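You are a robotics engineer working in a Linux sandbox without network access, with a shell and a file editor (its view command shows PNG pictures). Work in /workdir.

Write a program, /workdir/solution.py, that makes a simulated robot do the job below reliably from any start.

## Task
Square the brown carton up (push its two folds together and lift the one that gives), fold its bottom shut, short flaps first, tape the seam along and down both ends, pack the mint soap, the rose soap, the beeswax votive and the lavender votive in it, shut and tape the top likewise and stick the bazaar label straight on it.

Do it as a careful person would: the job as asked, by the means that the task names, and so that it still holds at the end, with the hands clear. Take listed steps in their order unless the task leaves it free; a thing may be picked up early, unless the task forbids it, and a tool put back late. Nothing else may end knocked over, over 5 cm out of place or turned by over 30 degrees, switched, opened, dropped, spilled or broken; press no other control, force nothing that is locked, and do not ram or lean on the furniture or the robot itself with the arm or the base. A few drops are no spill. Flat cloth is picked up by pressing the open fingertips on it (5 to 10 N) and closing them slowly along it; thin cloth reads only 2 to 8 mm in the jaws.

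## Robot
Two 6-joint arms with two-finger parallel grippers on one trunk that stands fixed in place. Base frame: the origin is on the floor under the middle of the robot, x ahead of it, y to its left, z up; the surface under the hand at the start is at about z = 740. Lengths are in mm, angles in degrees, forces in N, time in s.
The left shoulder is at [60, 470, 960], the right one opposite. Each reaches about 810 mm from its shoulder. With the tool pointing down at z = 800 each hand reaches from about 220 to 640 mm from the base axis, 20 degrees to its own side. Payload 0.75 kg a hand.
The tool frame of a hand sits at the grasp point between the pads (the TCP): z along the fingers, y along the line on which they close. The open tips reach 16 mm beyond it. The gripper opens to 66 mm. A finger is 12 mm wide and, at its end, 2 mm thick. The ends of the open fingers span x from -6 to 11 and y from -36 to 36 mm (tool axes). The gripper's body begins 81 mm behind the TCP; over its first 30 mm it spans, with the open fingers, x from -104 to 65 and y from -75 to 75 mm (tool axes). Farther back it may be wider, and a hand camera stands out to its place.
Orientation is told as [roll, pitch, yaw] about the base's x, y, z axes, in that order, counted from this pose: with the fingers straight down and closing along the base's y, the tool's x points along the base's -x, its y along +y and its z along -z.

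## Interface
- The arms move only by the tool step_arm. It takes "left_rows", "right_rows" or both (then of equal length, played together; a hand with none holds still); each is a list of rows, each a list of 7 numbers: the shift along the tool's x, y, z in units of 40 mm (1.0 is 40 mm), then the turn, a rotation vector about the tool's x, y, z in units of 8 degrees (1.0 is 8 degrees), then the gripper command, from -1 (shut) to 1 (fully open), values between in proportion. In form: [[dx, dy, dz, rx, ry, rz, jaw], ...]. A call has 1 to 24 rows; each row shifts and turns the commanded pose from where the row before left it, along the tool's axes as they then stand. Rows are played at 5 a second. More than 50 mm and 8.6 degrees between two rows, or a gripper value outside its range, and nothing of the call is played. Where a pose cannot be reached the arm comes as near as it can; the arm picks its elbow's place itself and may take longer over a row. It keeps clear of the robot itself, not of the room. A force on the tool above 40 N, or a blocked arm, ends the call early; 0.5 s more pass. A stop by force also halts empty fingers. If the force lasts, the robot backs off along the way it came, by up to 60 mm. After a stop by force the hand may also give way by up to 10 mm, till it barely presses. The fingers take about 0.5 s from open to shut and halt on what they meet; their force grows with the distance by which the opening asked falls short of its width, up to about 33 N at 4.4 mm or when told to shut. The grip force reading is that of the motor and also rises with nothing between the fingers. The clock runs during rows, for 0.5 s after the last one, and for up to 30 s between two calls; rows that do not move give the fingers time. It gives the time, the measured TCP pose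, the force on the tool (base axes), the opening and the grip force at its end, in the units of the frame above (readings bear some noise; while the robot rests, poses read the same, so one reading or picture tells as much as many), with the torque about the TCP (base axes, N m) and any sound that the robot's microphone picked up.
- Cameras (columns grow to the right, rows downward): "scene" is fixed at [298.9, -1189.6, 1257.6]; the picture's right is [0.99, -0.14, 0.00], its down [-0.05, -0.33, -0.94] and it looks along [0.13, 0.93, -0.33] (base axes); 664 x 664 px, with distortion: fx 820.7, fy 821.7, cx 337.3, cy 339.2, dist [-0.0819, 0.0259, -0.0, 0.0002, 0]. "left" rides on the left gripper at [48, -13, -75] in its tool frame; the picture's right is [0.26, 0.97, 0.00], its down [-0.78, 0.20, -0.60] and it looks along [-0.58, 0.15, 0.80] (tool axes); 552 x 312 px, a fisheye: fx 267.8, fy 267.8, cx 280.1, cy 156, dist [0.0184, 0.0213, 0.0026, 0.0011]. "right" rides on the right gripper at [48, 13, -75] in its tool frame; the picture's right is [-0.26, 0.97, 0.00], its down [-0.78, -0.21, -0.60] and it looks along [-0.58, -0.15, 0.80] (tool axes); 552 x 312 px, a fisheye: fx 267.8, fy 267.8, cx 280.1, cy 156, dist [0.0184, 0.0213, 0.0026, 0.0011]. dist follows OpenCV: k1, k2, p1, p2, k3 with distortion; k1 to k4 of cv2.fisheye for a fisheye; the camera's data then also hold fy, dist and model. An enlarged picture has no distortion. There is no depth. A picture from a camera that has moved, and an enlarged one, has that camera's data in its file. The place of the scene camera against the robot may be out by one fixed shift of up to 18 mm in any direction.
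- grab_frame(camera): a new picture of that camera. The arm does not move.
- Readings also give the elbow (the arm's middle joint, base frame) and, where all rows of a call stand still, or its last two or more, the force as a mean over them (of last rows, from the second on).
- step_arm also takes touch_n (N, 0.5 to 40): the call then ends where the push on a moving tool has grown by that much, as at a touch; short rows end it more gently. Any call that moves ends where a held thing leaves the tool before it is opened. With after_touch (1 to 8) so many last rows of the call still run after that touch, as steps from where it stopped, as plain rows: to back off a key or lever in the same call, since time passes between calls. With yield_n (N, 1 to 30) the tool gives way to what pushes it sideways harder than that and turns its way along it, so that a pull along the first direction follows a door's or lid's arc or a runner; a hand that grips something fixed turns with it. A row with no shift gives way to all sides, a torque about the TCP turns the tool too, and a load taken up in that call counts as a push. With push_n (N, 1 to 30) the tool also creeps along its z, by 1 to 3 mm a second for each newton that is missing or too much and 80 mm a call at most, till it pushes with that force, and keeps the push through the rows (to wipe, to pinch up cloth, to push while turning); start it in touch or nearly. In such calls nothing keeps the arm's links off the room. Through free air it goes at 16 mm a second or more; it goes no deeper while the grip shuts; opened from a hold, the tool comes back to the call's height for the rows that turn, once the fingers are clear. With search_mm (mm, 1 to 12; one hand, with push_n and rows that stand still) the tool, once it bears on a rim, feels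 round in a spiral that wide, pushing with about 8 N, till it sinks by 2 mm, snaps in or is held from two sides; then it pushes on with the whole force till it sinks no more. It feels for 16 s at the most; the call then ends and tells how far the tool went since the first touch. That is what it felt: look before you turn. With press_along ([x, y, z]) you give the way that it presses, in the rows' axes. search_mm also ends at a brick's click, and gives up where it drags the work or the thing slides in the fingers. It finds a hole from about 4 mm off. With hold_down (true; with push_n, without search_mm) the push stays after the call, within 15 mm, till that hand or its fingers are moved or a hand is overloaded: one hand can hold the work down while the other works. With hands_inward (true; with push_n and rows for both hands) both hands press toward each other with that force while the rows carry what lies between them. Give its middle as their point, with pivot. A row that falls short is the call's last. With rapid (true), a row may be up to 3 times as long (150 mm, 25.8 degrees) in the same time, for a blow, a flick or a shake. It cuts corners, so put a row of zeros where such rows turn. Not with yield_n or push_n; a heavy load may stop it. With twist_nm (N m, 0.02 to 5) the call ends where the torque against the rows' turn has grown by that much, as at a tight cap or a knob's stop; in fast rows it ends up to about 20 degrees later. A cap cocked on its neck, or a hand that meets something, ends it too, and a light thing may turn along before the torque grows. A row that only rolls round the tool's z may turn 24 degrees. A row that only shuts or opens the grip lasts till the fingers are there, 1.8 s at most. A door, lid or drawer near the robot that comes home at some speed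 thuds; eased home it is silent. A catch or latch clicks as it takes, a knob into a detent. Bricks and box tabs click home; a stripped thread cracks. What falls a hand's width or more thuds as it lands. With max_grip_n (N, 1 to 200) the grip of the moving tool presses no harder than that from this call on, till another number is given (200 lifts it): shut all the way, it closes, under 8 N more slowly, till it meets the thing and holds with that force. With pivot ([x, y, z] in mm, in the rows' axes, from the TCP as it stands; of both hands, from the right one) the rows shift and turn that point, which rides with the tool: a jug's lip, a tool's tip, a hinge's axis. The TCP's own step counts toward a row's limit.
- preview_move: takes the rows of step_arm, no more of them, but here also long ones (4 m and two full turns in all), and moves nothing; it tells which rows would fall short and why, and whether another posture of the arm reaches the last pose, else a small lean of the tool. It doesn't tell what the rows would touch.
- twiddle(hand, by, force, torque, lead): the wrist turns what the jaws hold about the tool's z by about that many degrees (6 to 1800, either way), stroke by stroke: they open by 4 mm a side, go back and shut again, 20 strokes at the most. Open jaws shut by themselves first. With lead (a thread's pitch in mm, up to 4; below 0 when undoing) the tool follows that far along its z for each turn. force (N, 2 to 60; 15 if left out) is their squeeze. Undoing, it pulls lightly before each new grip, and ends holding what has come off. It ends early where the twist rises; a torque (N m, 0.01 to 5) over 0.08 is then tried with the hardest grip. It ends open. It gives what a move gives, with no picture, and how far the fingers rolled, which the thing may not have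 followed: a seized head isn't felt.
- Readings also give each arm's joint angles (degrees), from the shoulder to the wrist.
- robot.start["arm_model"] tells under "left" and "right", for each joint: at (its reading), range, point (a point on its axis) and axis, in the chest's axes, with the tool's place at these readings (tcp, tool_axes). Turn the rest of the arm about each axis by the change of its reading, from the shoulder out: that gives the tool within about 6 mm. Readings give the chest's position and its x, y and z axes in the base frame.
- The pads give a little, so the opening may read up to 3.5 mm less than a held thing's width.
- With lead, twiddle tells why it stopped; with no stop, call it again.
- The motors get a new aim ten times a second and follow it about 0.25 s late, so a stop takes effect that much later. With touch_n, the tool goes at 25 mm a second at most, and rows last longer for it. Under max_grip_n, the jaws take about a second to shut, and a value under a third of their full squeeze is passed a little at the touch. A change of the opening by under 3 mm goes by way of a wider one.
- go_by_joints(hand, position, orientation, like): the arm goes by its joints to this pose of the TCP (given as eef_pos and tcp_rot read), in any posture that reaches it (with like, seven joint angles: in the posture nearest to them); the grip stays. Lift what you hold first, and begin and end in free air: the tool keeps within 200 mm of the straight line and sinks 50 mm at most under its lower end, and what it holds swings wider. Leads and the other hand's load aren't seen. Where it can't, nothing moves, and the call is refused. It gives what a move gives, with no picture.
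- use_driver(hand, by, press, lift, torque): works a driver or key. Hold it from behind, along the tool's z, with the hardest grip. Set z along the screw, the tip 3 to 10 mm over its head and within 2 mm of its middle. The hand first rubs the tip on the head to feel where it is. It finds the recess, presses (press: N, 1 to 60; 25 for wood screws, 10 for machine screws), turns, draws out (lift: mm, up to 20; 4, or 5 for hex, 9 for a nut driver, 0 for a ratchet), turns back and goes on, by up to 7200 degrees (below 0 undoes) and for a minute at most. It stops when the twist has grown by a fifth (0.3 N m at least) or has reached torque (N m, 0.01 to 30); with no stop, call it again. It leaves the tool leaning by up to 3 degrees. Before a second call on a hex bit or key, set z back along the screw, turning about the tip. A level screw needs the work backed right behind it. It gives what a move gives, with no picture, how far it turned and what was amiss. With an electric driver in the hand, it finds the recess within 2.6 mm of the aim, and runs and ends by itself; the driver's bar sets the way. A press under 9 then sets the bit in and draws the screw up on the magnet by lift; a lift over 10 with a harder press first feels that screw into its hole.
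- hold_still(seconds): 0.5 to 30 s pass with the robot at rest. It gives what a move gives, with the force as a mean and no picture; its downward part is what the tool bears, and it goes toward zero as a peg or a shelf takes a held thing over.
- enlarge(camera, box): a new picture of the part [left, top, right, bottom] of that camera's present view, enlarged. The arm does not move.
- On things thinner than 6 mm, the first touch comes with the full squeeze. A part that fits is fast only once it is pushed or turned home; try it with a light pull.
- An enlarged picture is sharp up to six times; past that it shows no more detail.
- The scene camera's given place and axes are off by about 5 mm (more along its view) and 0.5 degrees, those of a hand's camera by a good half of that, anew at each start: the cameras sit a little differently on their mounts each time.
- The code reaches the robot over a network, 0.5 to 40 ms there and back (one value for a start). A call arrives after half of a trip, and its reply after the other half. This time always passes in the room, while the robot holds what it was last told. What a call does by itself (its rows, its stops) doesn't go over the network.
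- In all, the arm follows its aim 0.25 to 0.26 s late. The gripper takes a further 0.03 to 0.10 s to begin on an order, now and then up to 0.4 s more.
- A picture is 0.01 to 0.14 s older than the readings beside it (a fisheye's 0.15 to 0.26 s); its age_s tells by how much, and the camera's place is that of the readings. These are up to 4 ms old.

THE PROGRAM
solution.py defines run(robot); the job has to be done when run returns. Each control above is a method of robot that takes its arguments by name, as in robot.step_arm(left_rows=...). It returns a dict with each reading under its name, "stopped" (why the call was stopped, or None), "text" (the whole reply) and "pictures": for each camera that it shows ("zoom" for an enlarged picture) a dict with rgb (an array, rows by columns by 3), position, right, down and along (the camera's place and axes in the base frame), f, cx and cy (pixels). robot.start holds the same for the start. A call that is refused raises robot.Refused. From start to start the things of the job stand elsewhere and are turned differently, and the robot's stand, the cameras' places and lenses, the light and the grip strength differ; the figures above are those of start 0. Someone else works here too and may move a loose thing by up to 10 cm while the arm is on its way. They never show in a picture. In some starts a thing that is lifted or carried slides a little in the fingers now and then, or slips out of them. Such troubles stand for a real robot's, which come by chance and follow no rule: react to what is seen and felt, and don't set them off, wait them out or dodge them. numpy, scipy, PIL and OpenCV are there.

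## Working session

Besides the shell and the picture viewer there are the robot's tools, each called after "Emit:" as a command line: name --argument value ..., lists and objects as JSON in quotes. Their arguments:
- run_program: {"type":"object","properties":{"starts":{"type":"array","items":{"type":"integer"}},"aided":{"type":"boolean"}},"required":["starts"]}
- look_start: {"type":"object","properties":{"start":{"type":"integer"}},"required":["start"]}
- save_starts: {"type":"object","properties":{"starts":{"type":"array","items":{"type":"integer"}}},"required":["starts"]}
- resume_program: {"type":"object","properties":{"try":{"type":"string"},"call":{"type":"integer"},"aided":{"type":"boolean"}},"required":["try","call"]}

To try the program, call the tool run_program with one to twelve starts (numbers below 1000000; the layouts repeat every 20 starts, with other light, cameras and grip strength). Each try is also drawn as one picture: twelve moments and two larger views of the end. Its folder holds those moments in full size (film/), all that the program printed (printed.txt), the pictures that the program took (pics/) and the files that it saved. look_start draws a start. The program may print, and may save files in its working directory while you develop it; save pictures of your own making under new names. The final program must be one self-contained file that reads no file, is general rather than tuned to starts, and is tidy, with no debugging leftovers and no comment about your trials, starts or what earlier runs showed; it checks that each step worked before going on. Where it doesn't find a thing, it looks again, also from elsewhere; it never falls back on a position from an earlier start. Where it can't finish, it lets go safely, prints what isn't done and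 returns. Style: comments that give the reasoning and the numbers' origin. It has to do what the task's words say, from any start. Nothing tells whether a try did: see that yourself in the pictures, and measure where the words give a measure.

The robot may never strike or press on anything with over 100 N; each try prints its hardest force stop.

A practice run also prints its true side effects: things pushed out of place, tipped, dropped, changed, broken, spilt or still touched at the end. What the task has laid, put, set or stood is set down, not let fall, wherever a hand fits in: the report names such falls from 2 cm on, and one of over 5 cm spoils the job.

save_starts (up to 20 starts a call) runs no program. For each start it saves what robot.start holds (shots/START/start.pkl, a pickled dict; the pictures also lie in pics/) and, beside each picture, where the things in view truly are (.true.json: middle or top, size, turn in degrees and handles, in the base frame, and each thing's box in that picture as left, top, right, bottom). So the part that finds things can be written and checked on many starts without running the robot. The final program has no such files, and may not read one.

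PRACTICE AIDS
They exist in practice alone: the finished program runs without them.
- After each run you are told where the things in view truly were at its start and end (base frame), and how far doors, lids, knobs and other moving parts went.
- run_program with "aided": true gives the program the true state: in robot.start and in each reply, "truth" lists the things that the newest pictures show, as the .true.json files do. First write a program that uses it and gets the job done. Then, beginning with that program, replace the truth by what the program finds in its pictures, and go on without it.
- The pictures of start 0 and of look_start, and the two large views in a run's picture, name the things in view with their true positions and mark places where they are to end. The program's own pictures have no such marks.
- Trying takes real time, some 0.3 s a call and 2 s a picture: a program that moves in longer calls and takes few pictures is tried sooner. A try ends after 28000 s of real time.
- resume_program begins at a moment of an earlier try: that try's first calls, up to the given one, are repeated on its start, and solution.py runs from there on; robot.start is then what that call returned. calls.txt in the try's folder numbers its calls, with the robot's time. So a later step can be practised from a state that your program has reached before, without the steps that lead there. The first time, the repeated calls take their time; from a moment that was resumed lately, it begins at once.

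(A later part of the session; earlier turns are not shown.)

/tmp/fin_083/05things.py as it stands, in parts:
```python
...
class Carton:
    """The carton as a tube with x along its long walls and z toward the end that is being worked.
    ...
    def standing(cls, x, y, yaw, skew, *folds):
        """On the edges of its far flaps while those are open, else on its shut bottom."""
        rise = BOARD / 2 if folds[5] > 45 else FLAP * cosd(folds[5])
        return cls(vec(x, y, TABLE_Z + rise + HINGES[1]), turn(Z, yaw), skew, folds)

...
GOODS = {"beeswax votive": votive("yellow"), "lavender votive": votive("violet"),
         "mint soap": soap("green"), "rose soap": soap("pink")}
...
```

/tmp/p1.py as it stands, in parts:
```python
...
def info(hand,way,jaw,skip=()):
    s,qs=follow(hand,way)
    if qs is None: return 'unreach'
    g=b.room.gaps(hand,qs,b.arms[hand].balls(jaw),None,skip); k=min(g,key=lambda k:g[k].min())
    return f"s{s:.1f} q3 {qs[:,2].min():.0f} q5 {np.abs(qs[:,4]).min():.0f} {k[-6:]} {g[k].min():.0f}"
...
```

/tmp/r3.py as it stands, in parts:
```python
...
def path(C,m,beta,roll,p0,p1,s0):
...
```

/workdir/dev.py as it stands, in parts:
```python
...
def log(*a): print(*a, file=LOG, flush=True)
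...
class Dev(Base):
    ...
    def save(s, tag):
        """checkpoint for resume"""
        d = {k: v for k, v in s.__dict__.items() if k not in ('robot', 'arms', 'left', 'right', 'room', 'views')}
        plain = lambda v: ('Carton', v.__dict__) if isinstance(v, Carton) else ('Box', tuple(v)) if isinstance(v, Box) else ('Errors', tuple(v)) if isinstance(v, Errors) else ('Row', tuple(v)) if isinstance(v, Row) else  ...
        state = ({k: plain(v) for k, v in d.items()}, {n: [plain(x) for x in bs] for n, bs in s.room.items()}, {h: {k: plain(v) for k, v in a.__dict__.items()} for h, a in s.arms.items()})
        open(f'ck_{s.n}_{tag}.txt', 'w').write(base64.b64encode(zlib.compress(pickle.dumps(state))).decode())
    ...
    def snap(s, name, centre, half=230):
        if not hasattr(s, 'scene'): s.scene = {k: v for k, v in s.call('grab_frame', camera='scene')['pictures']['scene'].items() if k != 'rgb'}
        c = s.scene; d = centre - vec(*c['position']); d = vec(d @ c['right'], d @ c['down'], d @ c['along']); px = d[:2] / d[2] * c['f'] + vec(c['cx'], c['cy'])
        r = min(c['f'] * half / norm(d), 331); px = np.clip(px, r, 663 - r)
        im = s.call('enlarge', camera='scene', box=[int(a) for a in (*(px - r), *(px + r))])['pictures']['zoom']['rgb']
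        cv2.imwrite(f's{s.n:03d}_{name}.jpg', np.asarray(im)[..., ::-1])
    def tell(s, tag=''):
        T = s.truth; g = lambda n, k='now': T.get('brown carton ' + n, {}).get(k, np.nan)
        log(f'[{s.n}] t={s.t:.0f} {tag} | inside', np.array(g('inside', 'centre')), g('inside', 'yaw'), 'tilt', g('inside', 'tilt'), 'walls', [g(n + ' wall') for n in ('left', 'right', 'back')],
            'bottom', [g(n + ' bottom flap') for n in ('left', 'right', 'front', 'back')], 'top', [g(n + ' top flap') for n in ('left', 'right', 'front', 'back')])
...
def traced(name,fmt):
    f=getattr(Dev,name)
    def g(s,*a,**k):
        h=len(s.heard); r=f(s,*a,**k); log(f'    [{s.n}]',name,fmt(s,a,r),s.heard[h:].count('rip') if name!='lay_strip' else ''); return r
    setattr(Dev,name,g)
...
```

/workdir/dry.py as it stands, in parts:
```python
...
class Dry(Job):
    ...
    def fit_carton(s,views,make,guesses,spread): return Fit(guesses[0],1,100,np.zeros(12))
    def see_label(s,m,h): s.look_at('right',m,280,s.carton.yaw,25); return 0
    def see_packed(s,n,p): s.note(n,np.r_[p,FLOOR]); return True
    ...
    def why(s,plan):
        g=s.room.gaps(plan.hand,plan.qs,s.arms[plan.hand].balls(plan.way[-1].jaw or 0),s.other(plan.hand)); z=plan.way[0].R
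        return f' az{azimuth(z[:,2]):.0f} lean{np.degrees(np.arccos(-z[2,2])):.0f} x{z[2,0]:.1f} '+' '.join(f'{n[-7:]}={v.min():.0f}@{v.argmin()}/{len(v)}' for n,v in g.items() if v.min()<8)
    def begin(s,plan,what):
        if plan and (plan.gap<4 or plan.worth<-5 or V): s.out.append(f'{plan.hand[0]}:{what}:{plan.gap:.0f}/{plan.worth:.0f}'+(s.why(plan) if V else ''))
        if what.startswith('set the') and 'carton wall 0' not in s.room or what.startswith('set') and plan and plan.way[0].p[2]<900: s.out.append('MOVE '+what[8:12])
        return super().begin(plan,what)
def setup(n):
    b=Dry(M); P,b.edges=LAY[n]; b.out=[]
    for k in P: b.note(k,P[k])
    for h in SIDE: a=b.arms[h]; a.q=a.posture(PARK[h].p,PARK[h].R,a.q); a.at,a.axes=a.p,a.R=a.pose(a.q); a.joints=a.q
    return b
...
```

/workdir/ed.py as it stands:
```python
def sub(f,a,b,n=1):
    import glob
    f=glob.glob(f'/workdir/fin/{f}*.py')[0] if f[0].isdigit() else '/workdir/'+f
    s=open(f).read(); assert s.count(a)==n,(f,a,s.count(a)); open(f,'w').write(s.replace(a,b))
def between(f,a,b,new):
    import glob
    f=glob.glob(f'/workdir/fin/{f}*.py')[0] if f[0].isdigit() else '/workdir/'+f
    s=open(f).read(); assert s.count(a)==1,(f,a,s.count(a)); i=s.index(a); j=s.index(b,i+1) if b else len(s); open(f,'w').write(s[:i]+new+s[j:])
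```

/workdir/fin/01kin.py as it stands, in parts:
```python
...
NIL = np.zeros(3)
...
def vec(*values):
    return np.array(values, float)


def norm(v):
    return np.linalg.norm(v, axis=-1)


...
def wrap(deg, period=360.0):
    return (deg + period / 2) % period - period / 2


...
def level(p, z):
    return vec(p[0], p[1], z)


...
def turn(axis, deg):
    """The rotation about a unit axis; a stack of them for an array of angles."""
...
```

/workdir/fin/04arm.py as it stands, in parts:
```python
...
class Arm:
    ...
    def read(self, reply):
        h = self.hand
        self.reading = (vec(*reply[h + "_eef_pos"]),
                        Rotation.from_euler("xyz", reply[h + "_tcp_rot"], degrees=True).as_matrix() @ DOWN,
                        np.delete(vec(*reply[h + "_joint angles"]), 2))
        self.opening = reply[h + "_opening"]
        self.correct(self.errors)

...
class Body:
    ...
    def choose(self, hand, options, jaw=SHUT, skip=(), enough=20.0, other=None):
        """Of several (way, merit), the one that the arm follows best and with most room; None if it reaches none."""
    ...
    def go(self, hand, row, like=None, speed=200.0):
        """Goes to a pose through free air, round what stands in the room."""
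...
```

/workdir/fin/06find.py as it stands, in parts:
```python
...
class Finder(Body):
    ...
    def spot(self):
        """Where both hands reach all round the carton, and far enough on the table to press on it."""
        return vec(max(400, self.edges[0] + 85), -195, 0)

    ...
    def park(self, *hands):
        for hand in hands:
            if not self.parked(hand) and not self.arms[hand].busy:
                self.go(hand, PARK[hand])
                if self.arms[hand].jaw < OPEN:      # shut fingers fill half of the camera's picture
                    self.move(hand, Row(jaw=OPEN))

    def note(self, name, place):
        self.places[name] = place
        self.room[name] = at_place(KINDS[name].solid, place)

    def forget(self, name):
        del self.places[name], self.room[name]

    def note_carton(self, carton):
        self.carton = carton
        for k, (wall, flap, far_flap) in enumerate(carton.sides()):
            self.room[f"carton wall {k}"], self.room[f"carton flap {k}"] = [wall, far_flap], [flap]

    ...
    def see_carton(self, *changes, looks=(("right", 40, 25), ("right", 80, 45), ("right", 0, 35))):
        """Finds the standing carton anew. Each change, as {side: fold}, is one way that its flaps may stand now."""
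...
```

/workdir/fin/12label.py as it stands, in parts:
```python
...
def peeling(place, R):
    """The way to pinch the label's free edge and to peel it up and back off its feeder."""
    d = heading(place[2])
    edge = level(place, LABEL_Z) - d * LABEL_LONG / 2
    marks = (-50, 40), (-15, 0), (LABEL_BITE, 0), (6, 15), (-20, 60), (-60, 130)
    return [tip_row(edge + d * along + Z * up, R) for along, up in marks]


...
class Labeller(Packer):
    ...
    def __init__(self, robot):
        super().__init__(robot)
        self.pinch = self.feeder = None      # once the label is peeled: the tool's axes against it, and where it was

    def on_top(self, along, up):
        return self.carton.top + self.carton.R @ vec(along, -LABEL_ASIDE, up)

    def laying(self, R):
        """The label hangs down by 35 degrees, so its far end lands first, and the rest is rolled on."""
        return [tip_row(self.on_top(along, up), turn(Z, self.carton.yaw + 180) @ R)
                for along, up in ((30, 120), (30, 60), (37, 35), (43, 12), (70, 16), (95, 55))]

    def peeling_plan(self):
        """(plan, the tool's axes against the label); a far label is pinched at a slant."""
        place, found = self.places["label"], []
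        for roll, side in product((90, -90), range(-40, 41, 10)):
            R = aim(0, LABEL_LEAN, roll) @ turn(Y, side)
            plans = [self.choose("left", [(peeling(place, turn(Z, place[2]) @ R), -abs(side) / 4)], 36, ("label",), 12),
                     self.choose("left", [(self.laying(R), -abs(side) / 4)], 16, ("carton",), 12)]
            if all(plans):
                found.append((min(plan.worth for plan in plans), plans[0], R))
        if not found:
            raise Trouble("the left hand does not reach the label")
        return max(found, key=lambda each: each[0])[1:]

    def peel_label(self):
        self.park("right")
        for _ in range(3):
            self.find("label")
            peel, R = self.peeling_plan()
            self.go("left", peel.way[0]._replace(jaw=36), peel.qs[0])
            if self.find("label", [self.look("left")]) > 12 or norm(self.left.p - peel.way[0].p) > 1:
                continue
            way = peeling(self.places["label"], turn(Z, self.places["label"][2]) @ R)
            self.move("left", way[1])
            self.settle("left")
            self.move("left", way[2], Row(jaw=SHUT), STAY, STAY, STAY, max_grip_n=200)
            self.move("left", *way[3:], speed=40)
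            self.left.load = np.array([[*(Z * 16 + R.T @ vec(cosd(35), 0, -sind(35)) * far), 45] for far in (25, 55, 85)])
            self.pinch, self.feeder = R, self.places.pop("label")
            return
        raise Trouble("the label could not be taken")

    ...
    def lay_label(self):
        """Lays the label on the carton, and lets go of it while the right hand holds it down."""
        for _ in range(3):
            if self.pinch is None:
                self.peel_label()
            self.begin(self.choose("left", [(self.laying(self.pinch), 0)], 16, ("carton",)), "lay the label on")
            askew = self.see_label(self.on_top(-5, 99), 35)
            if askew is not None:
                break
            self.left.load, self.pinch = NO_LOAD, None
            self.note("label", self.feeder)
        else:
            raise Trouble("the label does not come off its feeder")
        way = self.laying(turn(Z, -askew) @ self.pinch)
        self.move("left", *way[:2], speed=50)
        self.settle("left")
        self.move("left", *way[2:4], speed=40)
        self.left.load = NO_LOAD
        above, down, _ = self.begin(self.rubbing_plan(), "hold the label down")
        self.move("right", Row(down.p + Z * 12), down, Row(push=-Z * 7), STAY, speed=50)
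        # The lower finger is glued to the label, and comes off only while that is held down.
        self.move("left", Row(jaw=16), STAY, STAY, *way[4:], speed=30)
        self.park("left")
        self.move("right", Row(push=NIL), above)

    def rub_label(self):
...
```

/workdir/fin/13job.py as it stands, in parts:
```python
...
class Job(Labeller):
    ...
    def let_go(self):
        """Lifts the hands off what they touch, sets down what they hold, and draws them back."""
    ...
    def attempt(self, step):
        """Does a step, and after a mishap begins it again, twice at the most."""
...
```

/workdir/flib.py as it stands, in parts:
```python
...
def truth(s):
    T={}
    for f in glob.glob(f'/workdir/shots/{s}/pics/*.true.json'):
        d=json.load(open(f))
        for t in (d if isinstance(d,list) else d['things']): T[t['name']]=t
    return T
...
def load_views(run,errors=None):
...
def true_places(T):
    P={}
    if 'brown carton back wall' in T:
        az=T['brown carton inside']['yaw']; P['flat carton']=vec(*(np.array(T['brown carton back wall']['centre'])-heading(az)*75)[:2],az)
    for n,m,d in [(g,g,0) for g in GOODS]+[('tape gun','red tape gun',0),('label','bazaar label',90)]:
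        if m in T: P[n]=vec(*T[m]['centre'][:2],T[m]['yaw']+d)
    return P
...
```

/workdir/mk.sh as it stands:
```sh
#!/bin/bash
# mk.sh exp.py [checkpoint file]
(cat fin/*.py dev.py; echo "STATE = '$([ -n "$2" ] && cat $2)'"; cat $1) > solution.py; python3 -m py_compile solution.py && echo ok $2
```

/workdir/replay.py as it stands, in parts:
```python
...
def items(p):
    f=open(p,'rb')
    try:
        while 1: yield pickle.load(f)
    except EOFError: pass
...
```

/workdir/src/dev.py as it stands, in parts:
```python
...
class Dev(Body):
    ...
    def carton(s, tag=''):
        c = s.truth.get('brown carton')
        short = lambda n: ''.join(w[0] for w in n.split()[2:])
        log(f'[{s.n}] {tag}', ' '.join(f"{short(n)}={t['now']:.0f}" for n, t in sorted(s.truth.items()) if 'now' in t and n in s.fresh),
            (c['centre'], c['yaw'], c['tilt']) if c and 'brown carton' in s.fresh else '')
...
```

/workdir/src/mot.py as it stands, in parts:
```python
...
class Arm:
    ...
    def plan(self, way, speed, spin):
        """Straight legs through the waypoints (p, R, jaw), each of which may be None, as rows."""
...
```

```bash
cd /workdir && sed -n 60,160p fin/01kin.py
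```

```text
def level(p, z):
    return vec(p[0], p[1], z)


def from_rotvec(v):
    return cv2.Rodrigues(np.radians(v))[0]


def rotvec(R):
    return np.degrees(Rotation.from_matrix(R).as_rotvec() if np.trace(R) < 0 else cv2.Rodrigues(R)[0].ravel())


def turn(axis, deg):
    """The rotation about a unit axis; a stack of them for an array of angles."""
    if np.isscalar(deg):
        return from_rotvec(axis * deg)
    x, y, z = axis
    K, a = np.array([[0, -z, y], [z, 0, -x], [-y, x, 0]]), np.radians(deg)[..., None, None]
    return np.eye(3) + np.sin(a) * K + (1 - np.cos(a)) * (K @ K)


def aim(az, lean, roll=0.0):
    """Tool axes with the fingers leaning from straight down toward azimuth az, then rolled.

    Unrolled, the jaws close level, with the small camera below and the big bracket on top.
    """
    return turn(Z, az) @ turn(Y, -lean) @ DOWN @ turn(Z, roll)


def tcp(tip, R):
    """The tool's place when the middle of the fingertips is at tip."""
    return tip - R[:, 2] * 16


# ---------------------------------------------------------------- the arms' kinematics

# Link lengths and joint ranges as arm_model gives them; only the elbow ends sooner, where the wrist meets the shoulder.
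UPPER, UPPER_BEND, FORE, HAND = math.hypot(60, 300), math.degrees(math.atan2(60, 300)), 300.0, 199.8
Q_LOW, Q_HIGH = vec(-175, -104, 2, -175, -105, -175), vec(175, 70, 166, 175, 126, 175)
FLANGE = turn(Y, -90) @ DOWN


def shoulder(hand):
    return vec(60, 470 * SIDE[hand], 960)


def chain(hand, q):
    """The elbow, the wrist, the six joint axes and the tool's axes, for one posture or a stack of them."""
    s, (q1, q2, q3, q4, q5, q6) = -SIDE[hand], np.transpose(q)
    R1 = turn(Z, s * q1)
    elbow = shoulder(hand) + R1 @ turn(Y, q2) @ vec(60, 0, 300)
    R3 = R1 @ turn(Y, q2 + q3 - 90)
    R5 = R3 @ turn(X, s * q4) @ turn(Y, q5)
    axes = s * R1 @ Z, R1 @ Y, R1 @ Y, s * R3 @ X, R5 @ Y, s * R5 @ X
    return elbow, elbow + R3 @ X * FORE, axes, R5 @ turn(X, s * q6) @ FLANGE


def tool_pose(hand, q):
    _, wrist, _, R = chain(hand, q)
    return wrist + R @ Z * HAND, R


def postures(hand, p, R):
    """Joint angles (elbow up) for both ways of the wrist, for one pose or a stack; NaN out of reach."""
    s = -SIDE[hand]
    w = p - R @ Z * HAND - shoulder(hand)
    d = norm(w)
    d = np.where((60 < d) & (d < UPPER + FORE), d, np.nan)
    rise = np.degrees(np.arcsin(w @ Z / d))
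    at_shoulder = np.degrees(np.arccos((UPPER ** 2 + d * d - FORE ** 2) / (2 * UPPER * d)))
    at_elbow = np.degrees(np.arccos((UPPER ** 2 + FORE ** 2 - d * d) / (2 * UPPER * FORE)))
    q1, q2, q3 = azimuth(w), 90 - rise - at_shoulder - UPPER_BEND, 180 - at_elbow + UPPER_BEND
    M = turn(Y, np.asarray(90 - q2 - q3)) @ turn(Z, -q1) @ R @ FLANGE.T
    q5 = np.degrees(np.arccos(np.clip(M[..., 0, 0], -1, 1)))
    q4, q6 = np.degrees([np.arctan2(M[..., 1, 0], -M[..., 2, 0]), np.arctan2(M[..., 0, 1], M[..., 0, 2])])
    return np.array([np.transpose([s * q1, q2, q3, s * q4, q5, s * q6]),
                     np.transpose([s * q1, q2, q3, s * wrap(q4 + 180), -q5, s * wrap(q6 + 180)])])


def nearest_posture(hand, p, R, like):
    found = [q for q in postures(hand, p, R) if np.all(q > Q_LOW + 1) and np.all(q < Q_HIGH - 1)]
    return min(found, key=lambda q: np.abs(q - like).sum(), default=None)


def follow(hand, way):
    """(strain, postures) of the easier way of the wrist along straight legs; strain is inf if neither does."""
    places, axes = [way[0].p[None]], [way[0].R[None]]
    for a, b in zip(way, way[1:]):
        v = rotvec(a.R.T @ b.R)
        t = np.linspace(0, 1, math.ceil(max(norm(b.p - a.p) / 25, norm(v) / 8, 0.1)) + 1)[1:]
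        places.append(a.p + (b.p - a.p) * t[:, None])
        axes.append(a.R @ turn(v / max(norm(v), 1e-9), norm(v) * t))
    best = (math.inf, None)
    for qs in postures(hand, np.concatenate(places), np.concatenate(axes)):
        if np.all((qs > Q_LOW + 6) & (qs < Q_HIGH - 6)) and np.all(np.abs(np.diff(qs, axis=0)) < 40):
            # A stretched elbow and a straight wrist are where the arm follows worst.
            strain = max((45 - qs[:, 2].min()) / 15, (28 - np.abs(qs[:, 4]).min()) / 15, 0.2 * (qs[0, 4] < 0))
            best = min(best, (strain, qs), key=lambda found: found[0])
    return best
```

```bash
cd /workdir && cat > /tmp/e1.py <<'E'
from ed import *
sub('12','''        """(plan, the tool's axes against the label); a far label is pinched at a slant."""''',
'''        """(plan, the tool's axes against the label, the posture for laying it); a far label is pinched at a slant."""''')
sub('12','''            plans = [self.choose("left", [(peeling(place, turn(Z, place[2]) @ R), -abs(side) / 4)], 36, ("label",), 12),
                     self.choose("left", [(self.laying(R), -abs(side) / 4)], 16, ("carton",), 12)]
            if all(plans):
                found.append((min(plan.worth for plan in plans), plans[0], R))
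''','''            peel = self.choose("left", [(peeling(place, turn(Z, place[2]) @ R), 0)], 36, ("label",), 12)
            lay = self.choose("left", [(self.laying(R), 0)], 16, ("carton flap",), 12)
            if peel and lay:      # the less the hand turns between the two, the less the label swings
                found.append((min(peel.worth, lay.worth) - abs(side) / 4 - norm(peel.qs[-1] - lay.qs[0]) / 10, peel, R, lay.qs[0]))
''')
sub('12','''            peel, R = self.peeling_plan()''','''            peel, R, like = self.peeling_plan()''')
sub('12','''            self.pinch, self.feeder = R, self.places.pop("label")''','''            self.pinch = R, like, self.places.pop("label")''')
sub('12','''        self.pinch = self.feeder = None      # once the label is peeled: the tool's axes against it, and where it was
''','''        self.pinch = None      # once the label is peeled: the tool's axes against it, the posture for laying it, and where it was
''')
sub('12','''            self.begin(self.choose("left", [(self.laying(self.pinch), 0)], 16, ("carton",)), "lay the label on")
''','''            R, like, feeder = self.pinch
            self.see_carton()
            self.park("right")
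            self.go("left", self.laying(R)[0], like, 120)
''')
sub('12','self.note("label", self.feeder)','self.note("label", feeder)')
sub('12','turn(Z, -askew) @ self.pinch','turn(Z, -askew) @ R')
E
PYTHONPATH=. python3 /tmp/e1.py
cat > /tmp/c3.py <<'E'
import sys; __name__='x'
exec(open('/workdir/dry.py').read())
for n in map(int,sys.argv[1:]):
    b=setup(n)
    for g in GOODS: b.forget(g)
    b.forget('flat carton'); b.note_carton(Carton.standing(*b.spot[:2],133,88,*[90]*8))
    peel,R,like=b.peeling_plan(); lay=b.choose('left',[(b.laying(R),0)],16,('carton flap',),12)
    V=1; msg=f'{n} {b.places["label"].round()} peel {peel.worth:.0f}{b.why(peel)} | lay {lay.worth:.0f}{b.why(lay)} {peel.qs[-1].round()} {like.round()}'
    vias=[]; r0=b.room.route
    def route(h,*a):
        v=r0(h,*a)
        if h=='left' and len(b.left.load): vias.append(v and len(v))
        return v
    b.room.route=route
    try: b.lay_label(); b.rub_label()
    except Trouble as e: msg+=f' TROUBLE {e}'
    print(msg,vias,flush=True)
E
(python3 /tmp/c3.py 0 1 2 3 4 5 6 7 8 9 > /tmp/o1 2>&1 & python3 /tmp/c3.py 10 11 12 13 14 15 16 17 18 19 > /tmp/o2 2>&1; wait); cat /tmp/o1 /tmp/o2 | sed 's/  */ /g' | cut -c1-260
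```

```text
0 [561. 187. 15.] peel 11 az26 lean70 x0.1 label=-5@5/14 | lay 4 az-36 lean70 x0.1 flap 1=8@6/11 flap 3=5@6/11 [ 63. 30. 94. -74. 78. 29.] [ 71. 44. 65. -83. 33. 1.] [2]
1 [571. 117. 4.] peel 11 az15 lean70 x0.1 label=-5@5/14 | lay 4 az-36 lean70 x0.1 flap 1=8@6/11 flap 3=5@6/11 [ 64. 32. 92. -79. 70. 26.] [ 71. 44. 65. -83. 33. 1.] [2]
2 [592. 201. 4.] peel 11 az15 lean70 x0.1 label=-5@5/14 | lay 4 az-36 lean70 x0.1 flap 1=8@6/11 flap 3=5@6/11 [ 56. 22. 109. -87. 63. 33.] [ 71. 44. 65. -83. 33. 1.] [2]
3 [629. 44. 7.] peel 10 az-25 lean73 x-0.2 label=-8@5/14 | lay -16 az-79 lean73 x-0.2 flap 0=6@6/11 wall 3=5@6/11 flap 3=2@6/11 [ 53. 30. 97. -120. 32. 54.] [ 55. 41. 72. -79. -23. -9.] [2]
4 [591. 126. 6.] peel 11 az17 lean70 x0.1 label=-5@5/14 | lay 4 az-36 lean70 x0.1 flap 1=8@6/11 flap 3=5@6/11 [ 62. 33. 89. -79. 70. 25.] [ 68. 46. 61. -80. 30. -3.] [2]
5 [574. 112. -9.] peel 10 az2 lean70 x0.1 label=-5@5/14 | lay 4 az-36 lean70 x0.1 flap 1=8@6/11 flap 3=5@6/11 [ 61. 22. 108. -92. 56. 33.] [ 71. 44. 65. -83. 33. 1.] [2]
6 [625. 70. 0.] peel 11 az11 lean70 x0.1 label=-5@5/14 | lay 4 az-36 lean70 x0.1 flap 1=8@6/11 flap 3=5@6/11 [ 60. 39. 78. -80. 65. 18.] [ 71. 44. 65. -83. 33. 1.] [2]
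7 [535. 99. -11.] peel 10 az-0 lean70 x0.1 label=-5@5/14 | lay 4 az-36 lean70 x0.1 flap 1=8@6/11 flap 3=5@6/11 [ 66. 20. 112. -91. 59. 35.] [ 71. 44. 65. -83. 33. 1.] [2]
8 [644. 117. 14.] peel 11 az14 lean70 x-0.0 label=-5@5/14 | lay -7 az-47 lean70 x-0.0 flap 3=5@6/11 [ 58. 40. 75. -79. 65. 20.] [ 67. 40. 72. -92. 19. 9.] [2]
9 [586. -47. 5.] peel -17 az-27 lean73 x-0.2 label=-8@5/14 wall 0=0@3/14 flap 0=-2@3/14 wall 3=-3@5/14 flap 3=-5@5/14 | lay -16 az-79 lean73 x-0.2 flap 0=6@6/11 wall 3=5@6/11 flap 3=2@6/11 [ 63. 38. 83. -103. 35. 39.] [ 55. 41. 72. -79. -23. -9.] [2]
10 [567. 125. 0.] peel 11 az11 lean70 x0.1 label=-5@5/14 | lay 4 az-36 lean70 x0.1 flap 1=8@6/11 flap 3=5@6/11 [ 64. 27. 101. -83. 66. 30.] [ 71. 44. 65. -83. 33. 1.] [2]
11 [543. 151. -6.] peel 10 az5 lean70 x0.1 label=-5@5/14 | lay 4 az-36 lean70 x0.1 flap 1=8@6/11 flap 3=5@6/11 [ 63. 18. 117. -91. 61. 37.] [ 71. 44. 65. -83. 33. 1.] [2]
12 [625. 170. 0.] peel 11 az11 lean70 x0.1 label=-5@5/14 | lay 4 az-36 lean70 x0.1 flap 1=8@6/11 flap 3=5@6/11 [ 54. 26. 103. -89. 58. 30.] [ 71. 44. 65. -83. 33. 1.] [2]
13 [625. 220. 0.] peel 10 az11 lean70 x0.1 label=-5@5/14 | lay 4 az-36 lean70 x0.1 flap 1=8@6/11 flap 3=5@6/11 [ 49. 20. 113. -95. 55. 35.] [ 71. 44. 65. -83. 33. 1.] [2]
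14 [642. 61. 25.] peel 10 az-7 lean73 x-0.2 label=-8@5/14 | lay -16 az-79 lean73 x-0.2 flap 0=6@6/11 wall 3=5@6/11 flap 3=2@6/11 [ 58. 42. 75. -90. 48. 31.] [ 55. 41. 72. -79. -23. -9.] [2]
15 [600. -71. -9.] peel -11 az-41 lean73 x-0.2 label=-8@5/14 wall 0=3@3/14 flap 0=3@3/14 wall 3=1@4/14 flap 3=1@4/14 | lay -16 az-79 lean73 x-0.2 flap 0=6@6/11 wall 3=5@6/11 flap 3=2@6/11 [ 55. 35. 88. -136. 21. 63.] [ 55. 41. 72. -79. -23. -9.] [2]
16 [651. 159. 1.] peel 11 az12 lean70 x0.1 label=-5@5/14 | lay 4 az-36 lean70 x0.1 flap 1=8@6/11 flap 3=5@6/11 [ 52. 30. 95. -87. 58. 26.] [ 71. 44. 65. -83. 33. 1.] [2]
17 [593. 203. 19.] peel 11 az30 lean70 x0.1 label=-5@5/14 | lay 4 az-36 lean70 x0.1 flap 1=8@6/11 flap 3=5@6/11 [ 59. 34. 87. -74. 79. 26.] [ 71. 44. 65. -83. 33. 1.] [2]
18 [586. 134. 4.] peel 11 az15 lean70 x0.1 label=-5@5/14 | lay 4 az-36 lean70 x0.1 flap 1=8@6/11 flap 3=5@6/11 [ 62. 30. 95. -81. 68. 27.] [ 71. 44. 65. -83. 33. 1.] [2]
19 [641. 73. -2.] peel 11 az9 lean70 x0.1 label=-5@5/14 | lay 4 az-36 lean70 x0.1 flap 1=8@6/11 flap 3=5@6/11 [ 58. 38. 79. -82. 61. 18.] [ 71. 44. 65. -83. 33. 1.] [2]
```

```bash
cd /workdir && cat > /tmp/e1.py <<'E'
from ed import *
sub('12','(-20, 60), (-60, 130)','(-20, 60), (-55, 165)')
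sub('12','((30, 120), (30, 60)','((30, 150), (30, 60)')
sub('12','self.on_top(-5, 99), 35','self.on_top(-5, 129), 35')
E
PYTHONPATH=. python3 /tmp/e1.py
(python3 /tmp/c3.py 0 3 9 > /tmp/o1 2>&1 & python3 /tmp/c3.py 13 15 17 > /tmp/o2 2>&1; wait); cat /tmp/o1 /tmp/o2 | sed 's/  */ /g' | cut -c1-260
cat > all.py <<'E'
@guarded
def run(b):
    steps=b.steps(); first=getattr(b,'done',0)
    for i,(what,step) in list(enumerate(steps))[first:]:
        def logged():
            try: step()
            except Trouble as e: log(f'[{b.n}] trouble in',what,':',e); raise
        b.stage=what
        if b.t>2700: raise KeyboardInterrupt('time')
        try: b.attempt(logged)
        except (Trouble,KeyboardInterrupt) as e:
            if not (7<=i<=10 or i==12): raise
            log(f'[{b.n}] SKIP',what,e); b.snap('skip',b.carton.p+Z*20,250); b.let_go()
        b.done=i+1; b.__dict__.pop('gun_fit',None)
        if i in (3,6,11,12): b.tell(what)
        if 7<=i<=10:
            t=b.truth.get(what[9:],{}); c=b.carton; log(f'[{b.n}] t={b.t:.0f}',what,(vec(*t.get('centre',NIL))-c.p)@c.R,'yaw',round(wrap(t.get('yaw',0)-c.yaw)),'tilt',t.get('tilt'))
        if i in (4,10,12,14): b.snap(what[-6:].replace(' ',''),b.carton.p+Z*20,200)
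        b.save(str(i))
    log(f'[{b.n}] t={b.t:.0f} DONE')
traced('lay_strip',lambda s,a,r:r)
traced('press_wall',lambda s,a,r:r)
traced('see_packed',lambda s,a,r:r)
traced('see_label',lambda s,a,r:(r,s.carton.yaw,s.carton.top,{k:v for k,v in s.truth.get('bazaar label',{}).items() if k in('centre','yaw','tilt')}))
for _n in ('bend','crease_short','carry','push_open','lay_strip','peel_label','take','pull_apart'):
    def _w(name):
        f=getattr(Dev,name)
        def g(s,*a,**k):
            s.count=getattr(s,'count',{}); key=(s.stage,name,a[:2] if name=='bend' else a[:1] if name=='take' else 0); s.count[key]=s.count.get(key,0)+1
            if s.count[key]>dict(carry=5,lay_strip=2,crease_short=5,take=5).get(name,3): raise KeyboardInterrupt(name)
            log(f'  [{s.n}]',name,*[x for x in a if isinstance(x,(str,int,bool))]); return f(s,*a,**k)
        setattr(Dev,name,g)
    _w(_n)
_roll=Dev.roll
def _r(s,*m,**k):
    h=len(s.heard); w=_roll(s,*m,**k); s.tr=getattr(s,'tr',[])+[(s.n,m[-1],w.round(),s.right.opening,s.heard[h:].strip())]; pickle.dump(s.tr,open('tape.pkl','wb')); return w
Dev.roll=_r
E
./mk.sh all.py && python3 -c "import solution" && python3 /tmp/c1.py | head -1; cat > /tmp/c4.py <<'E'
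import sys; sys.path.insert(0,'/workdir')
from flib import *
class F(Job):
    def __init__(s): s.places={}; s.room={}
f=F()
for run,n,x in (('086_start12',161,(380,-174,143,86)),('086_start5',181,(479,-243,149,84))):
    V=load_views(run); vs=[v for v in V if v.info['n']<=n][-2:]; t=time.time()
    r=f.fit_carton(vs,Carton.standing,[np.r_[x,fold,0,0,0,0,0,0,0] for fold in (92,68,150,34)],(20,20,8,5,15,15,15,15,.1,5,.1,5)); print(r.x.round(),r.share,time.time()-t)
E
python3 /tmp/c4.py
```

```text
0 [561. 187. 15.] peel 11 az26 lean70 x0.1 label=-5@5/15 | lay 4 az-36 lean70 x0.1 flap 1=8@7/12 flap 3=5@7/12 [ 62. 27. 92. -74. 79. 24.] [ 71. 42. 63. -76. 33. -7.] [1]
3 [629. 44. 7.] peel 10 az-25 lean73 x-0.2 label=-8@5/15 | lay -16 az-79 lean73 x-0.2 flap 0=6@7/12 wall 3=5@7/12 flap 3=2@7/12 [ 53. 27. 94. -113. 29. 45.] [ 55. 39. 70. -89. -22. 2.] [1]
9 [586. -47. 5.] peel -17 az-27 lean73 x-0.2 label=-8@5/15 wall 0=0@3/15 flap 0=-2@3/15 wall 3=-3@5/15 flap 3=-5@5/15 | lay -16 az-79 lean73 x-0.2 flap 0=6@7/12 wall 3=5@7/12 flap 3=2@7/12 [ 62. 35. 80. -97. 34. 30.] [ 55. 39. 70. -89. -22. 2.] [1]
13 [625. 220. 0.] peel 10 az11 lean70 x0.1 label=-5@5/15 | lay 4 az-36 lean70 x0.1 flap 1=8@7/12 flap 3=5@7/12 [ 49. 16. 110. -91. 54. 28.] [ 71. 42. 63. -76. 33. -7.] [1]
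15 [600. -71. -9.] peel -16 az-41 lean73 x-0.2 label=-8@5/15 wall 0=3@3/15 flap 0=3@3/15 wall 3=1@4/15 flap 3=1@4/15 | lay -16 az-79 lean73 x-0.2 flap 0=6@7/12 wall 3=5@7/12 flap 3=2@7/12 [ 55. 32. 86. -125. 17. 51.] [ 55. 39. 70. -89. -22. 2.] [2]
17 [593. 203. 19.] peel 11 az30 lean70 x0.1 label=-5@5/15 | lay 4 az-36 lean70 x0.1 flap 1=8@7/12 flap 3=5@7/12 [ 58. 31. 85. -73. 80. 21.] [ 71. 42. 63. -76. 33. -7.] [1]
ok
086_start12 92 [ 435. -239.  138.   84.   92.   -2.   -1.   -5.] 0.71 182 [np.float32(0.527), np.float32(0.45)]
[ 436. -238.  138.   84.   36.    0.   -1.   -5.    0.    1.    0.   -0.] 0.8673835125448028 3.902312994003296
[ 618. -339.  151.   83.   31.   -2.    1.   -2.    0.   -0.    0.   -2.] 0.8931623931623932 7.890035152435303
```

```bash
cd /workdir && cat > /tmp/c5.py <<'E'
import sys; sys.path.insert(0,'/workdir')
from flib import *
V=load_views('086_start0'); P=true_places(V[20].info['truth']); print(P['label'])
class F(Job):
    def __init__(s): s.places=dict(P); s.places.pop('flat carton',None); s.room={}
    def look_at(s,*a): return s.v
    def look(s,*a): return s.v
f=F(); f.carton=Carton.standing(400,-195,P['label'][2]-180+3,88,*[90]*8)
for v in V[16:40]:
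    f.v=v; d=norm(v.p-level(P['label'],815))
    if d<450: print(v.info['n'],round(d),f.see_label(level(P['label'],815)+X*5,0),f.see_packed('mint soap',P['mint soap']))
E
python3 /tmp/c5.py
```

```text
[561. 187.  15.]
54 199 None False
86 442 -2.2884835001868566 True
98 443 -2.3156581946071526 True
120 441 -2.36532259357935 True
129 442 -2.4555261759017526 True
144 442 -2.2770170668738956 True
164 445 -2.405079945122168 True
173 445 -2.468732749892922 True
190 440 -2.282995778864432 True
213 441 -2.4014962905622212 True
233 443 -2.23370172896324 True
248 441 -2.2978541810196305 True
```

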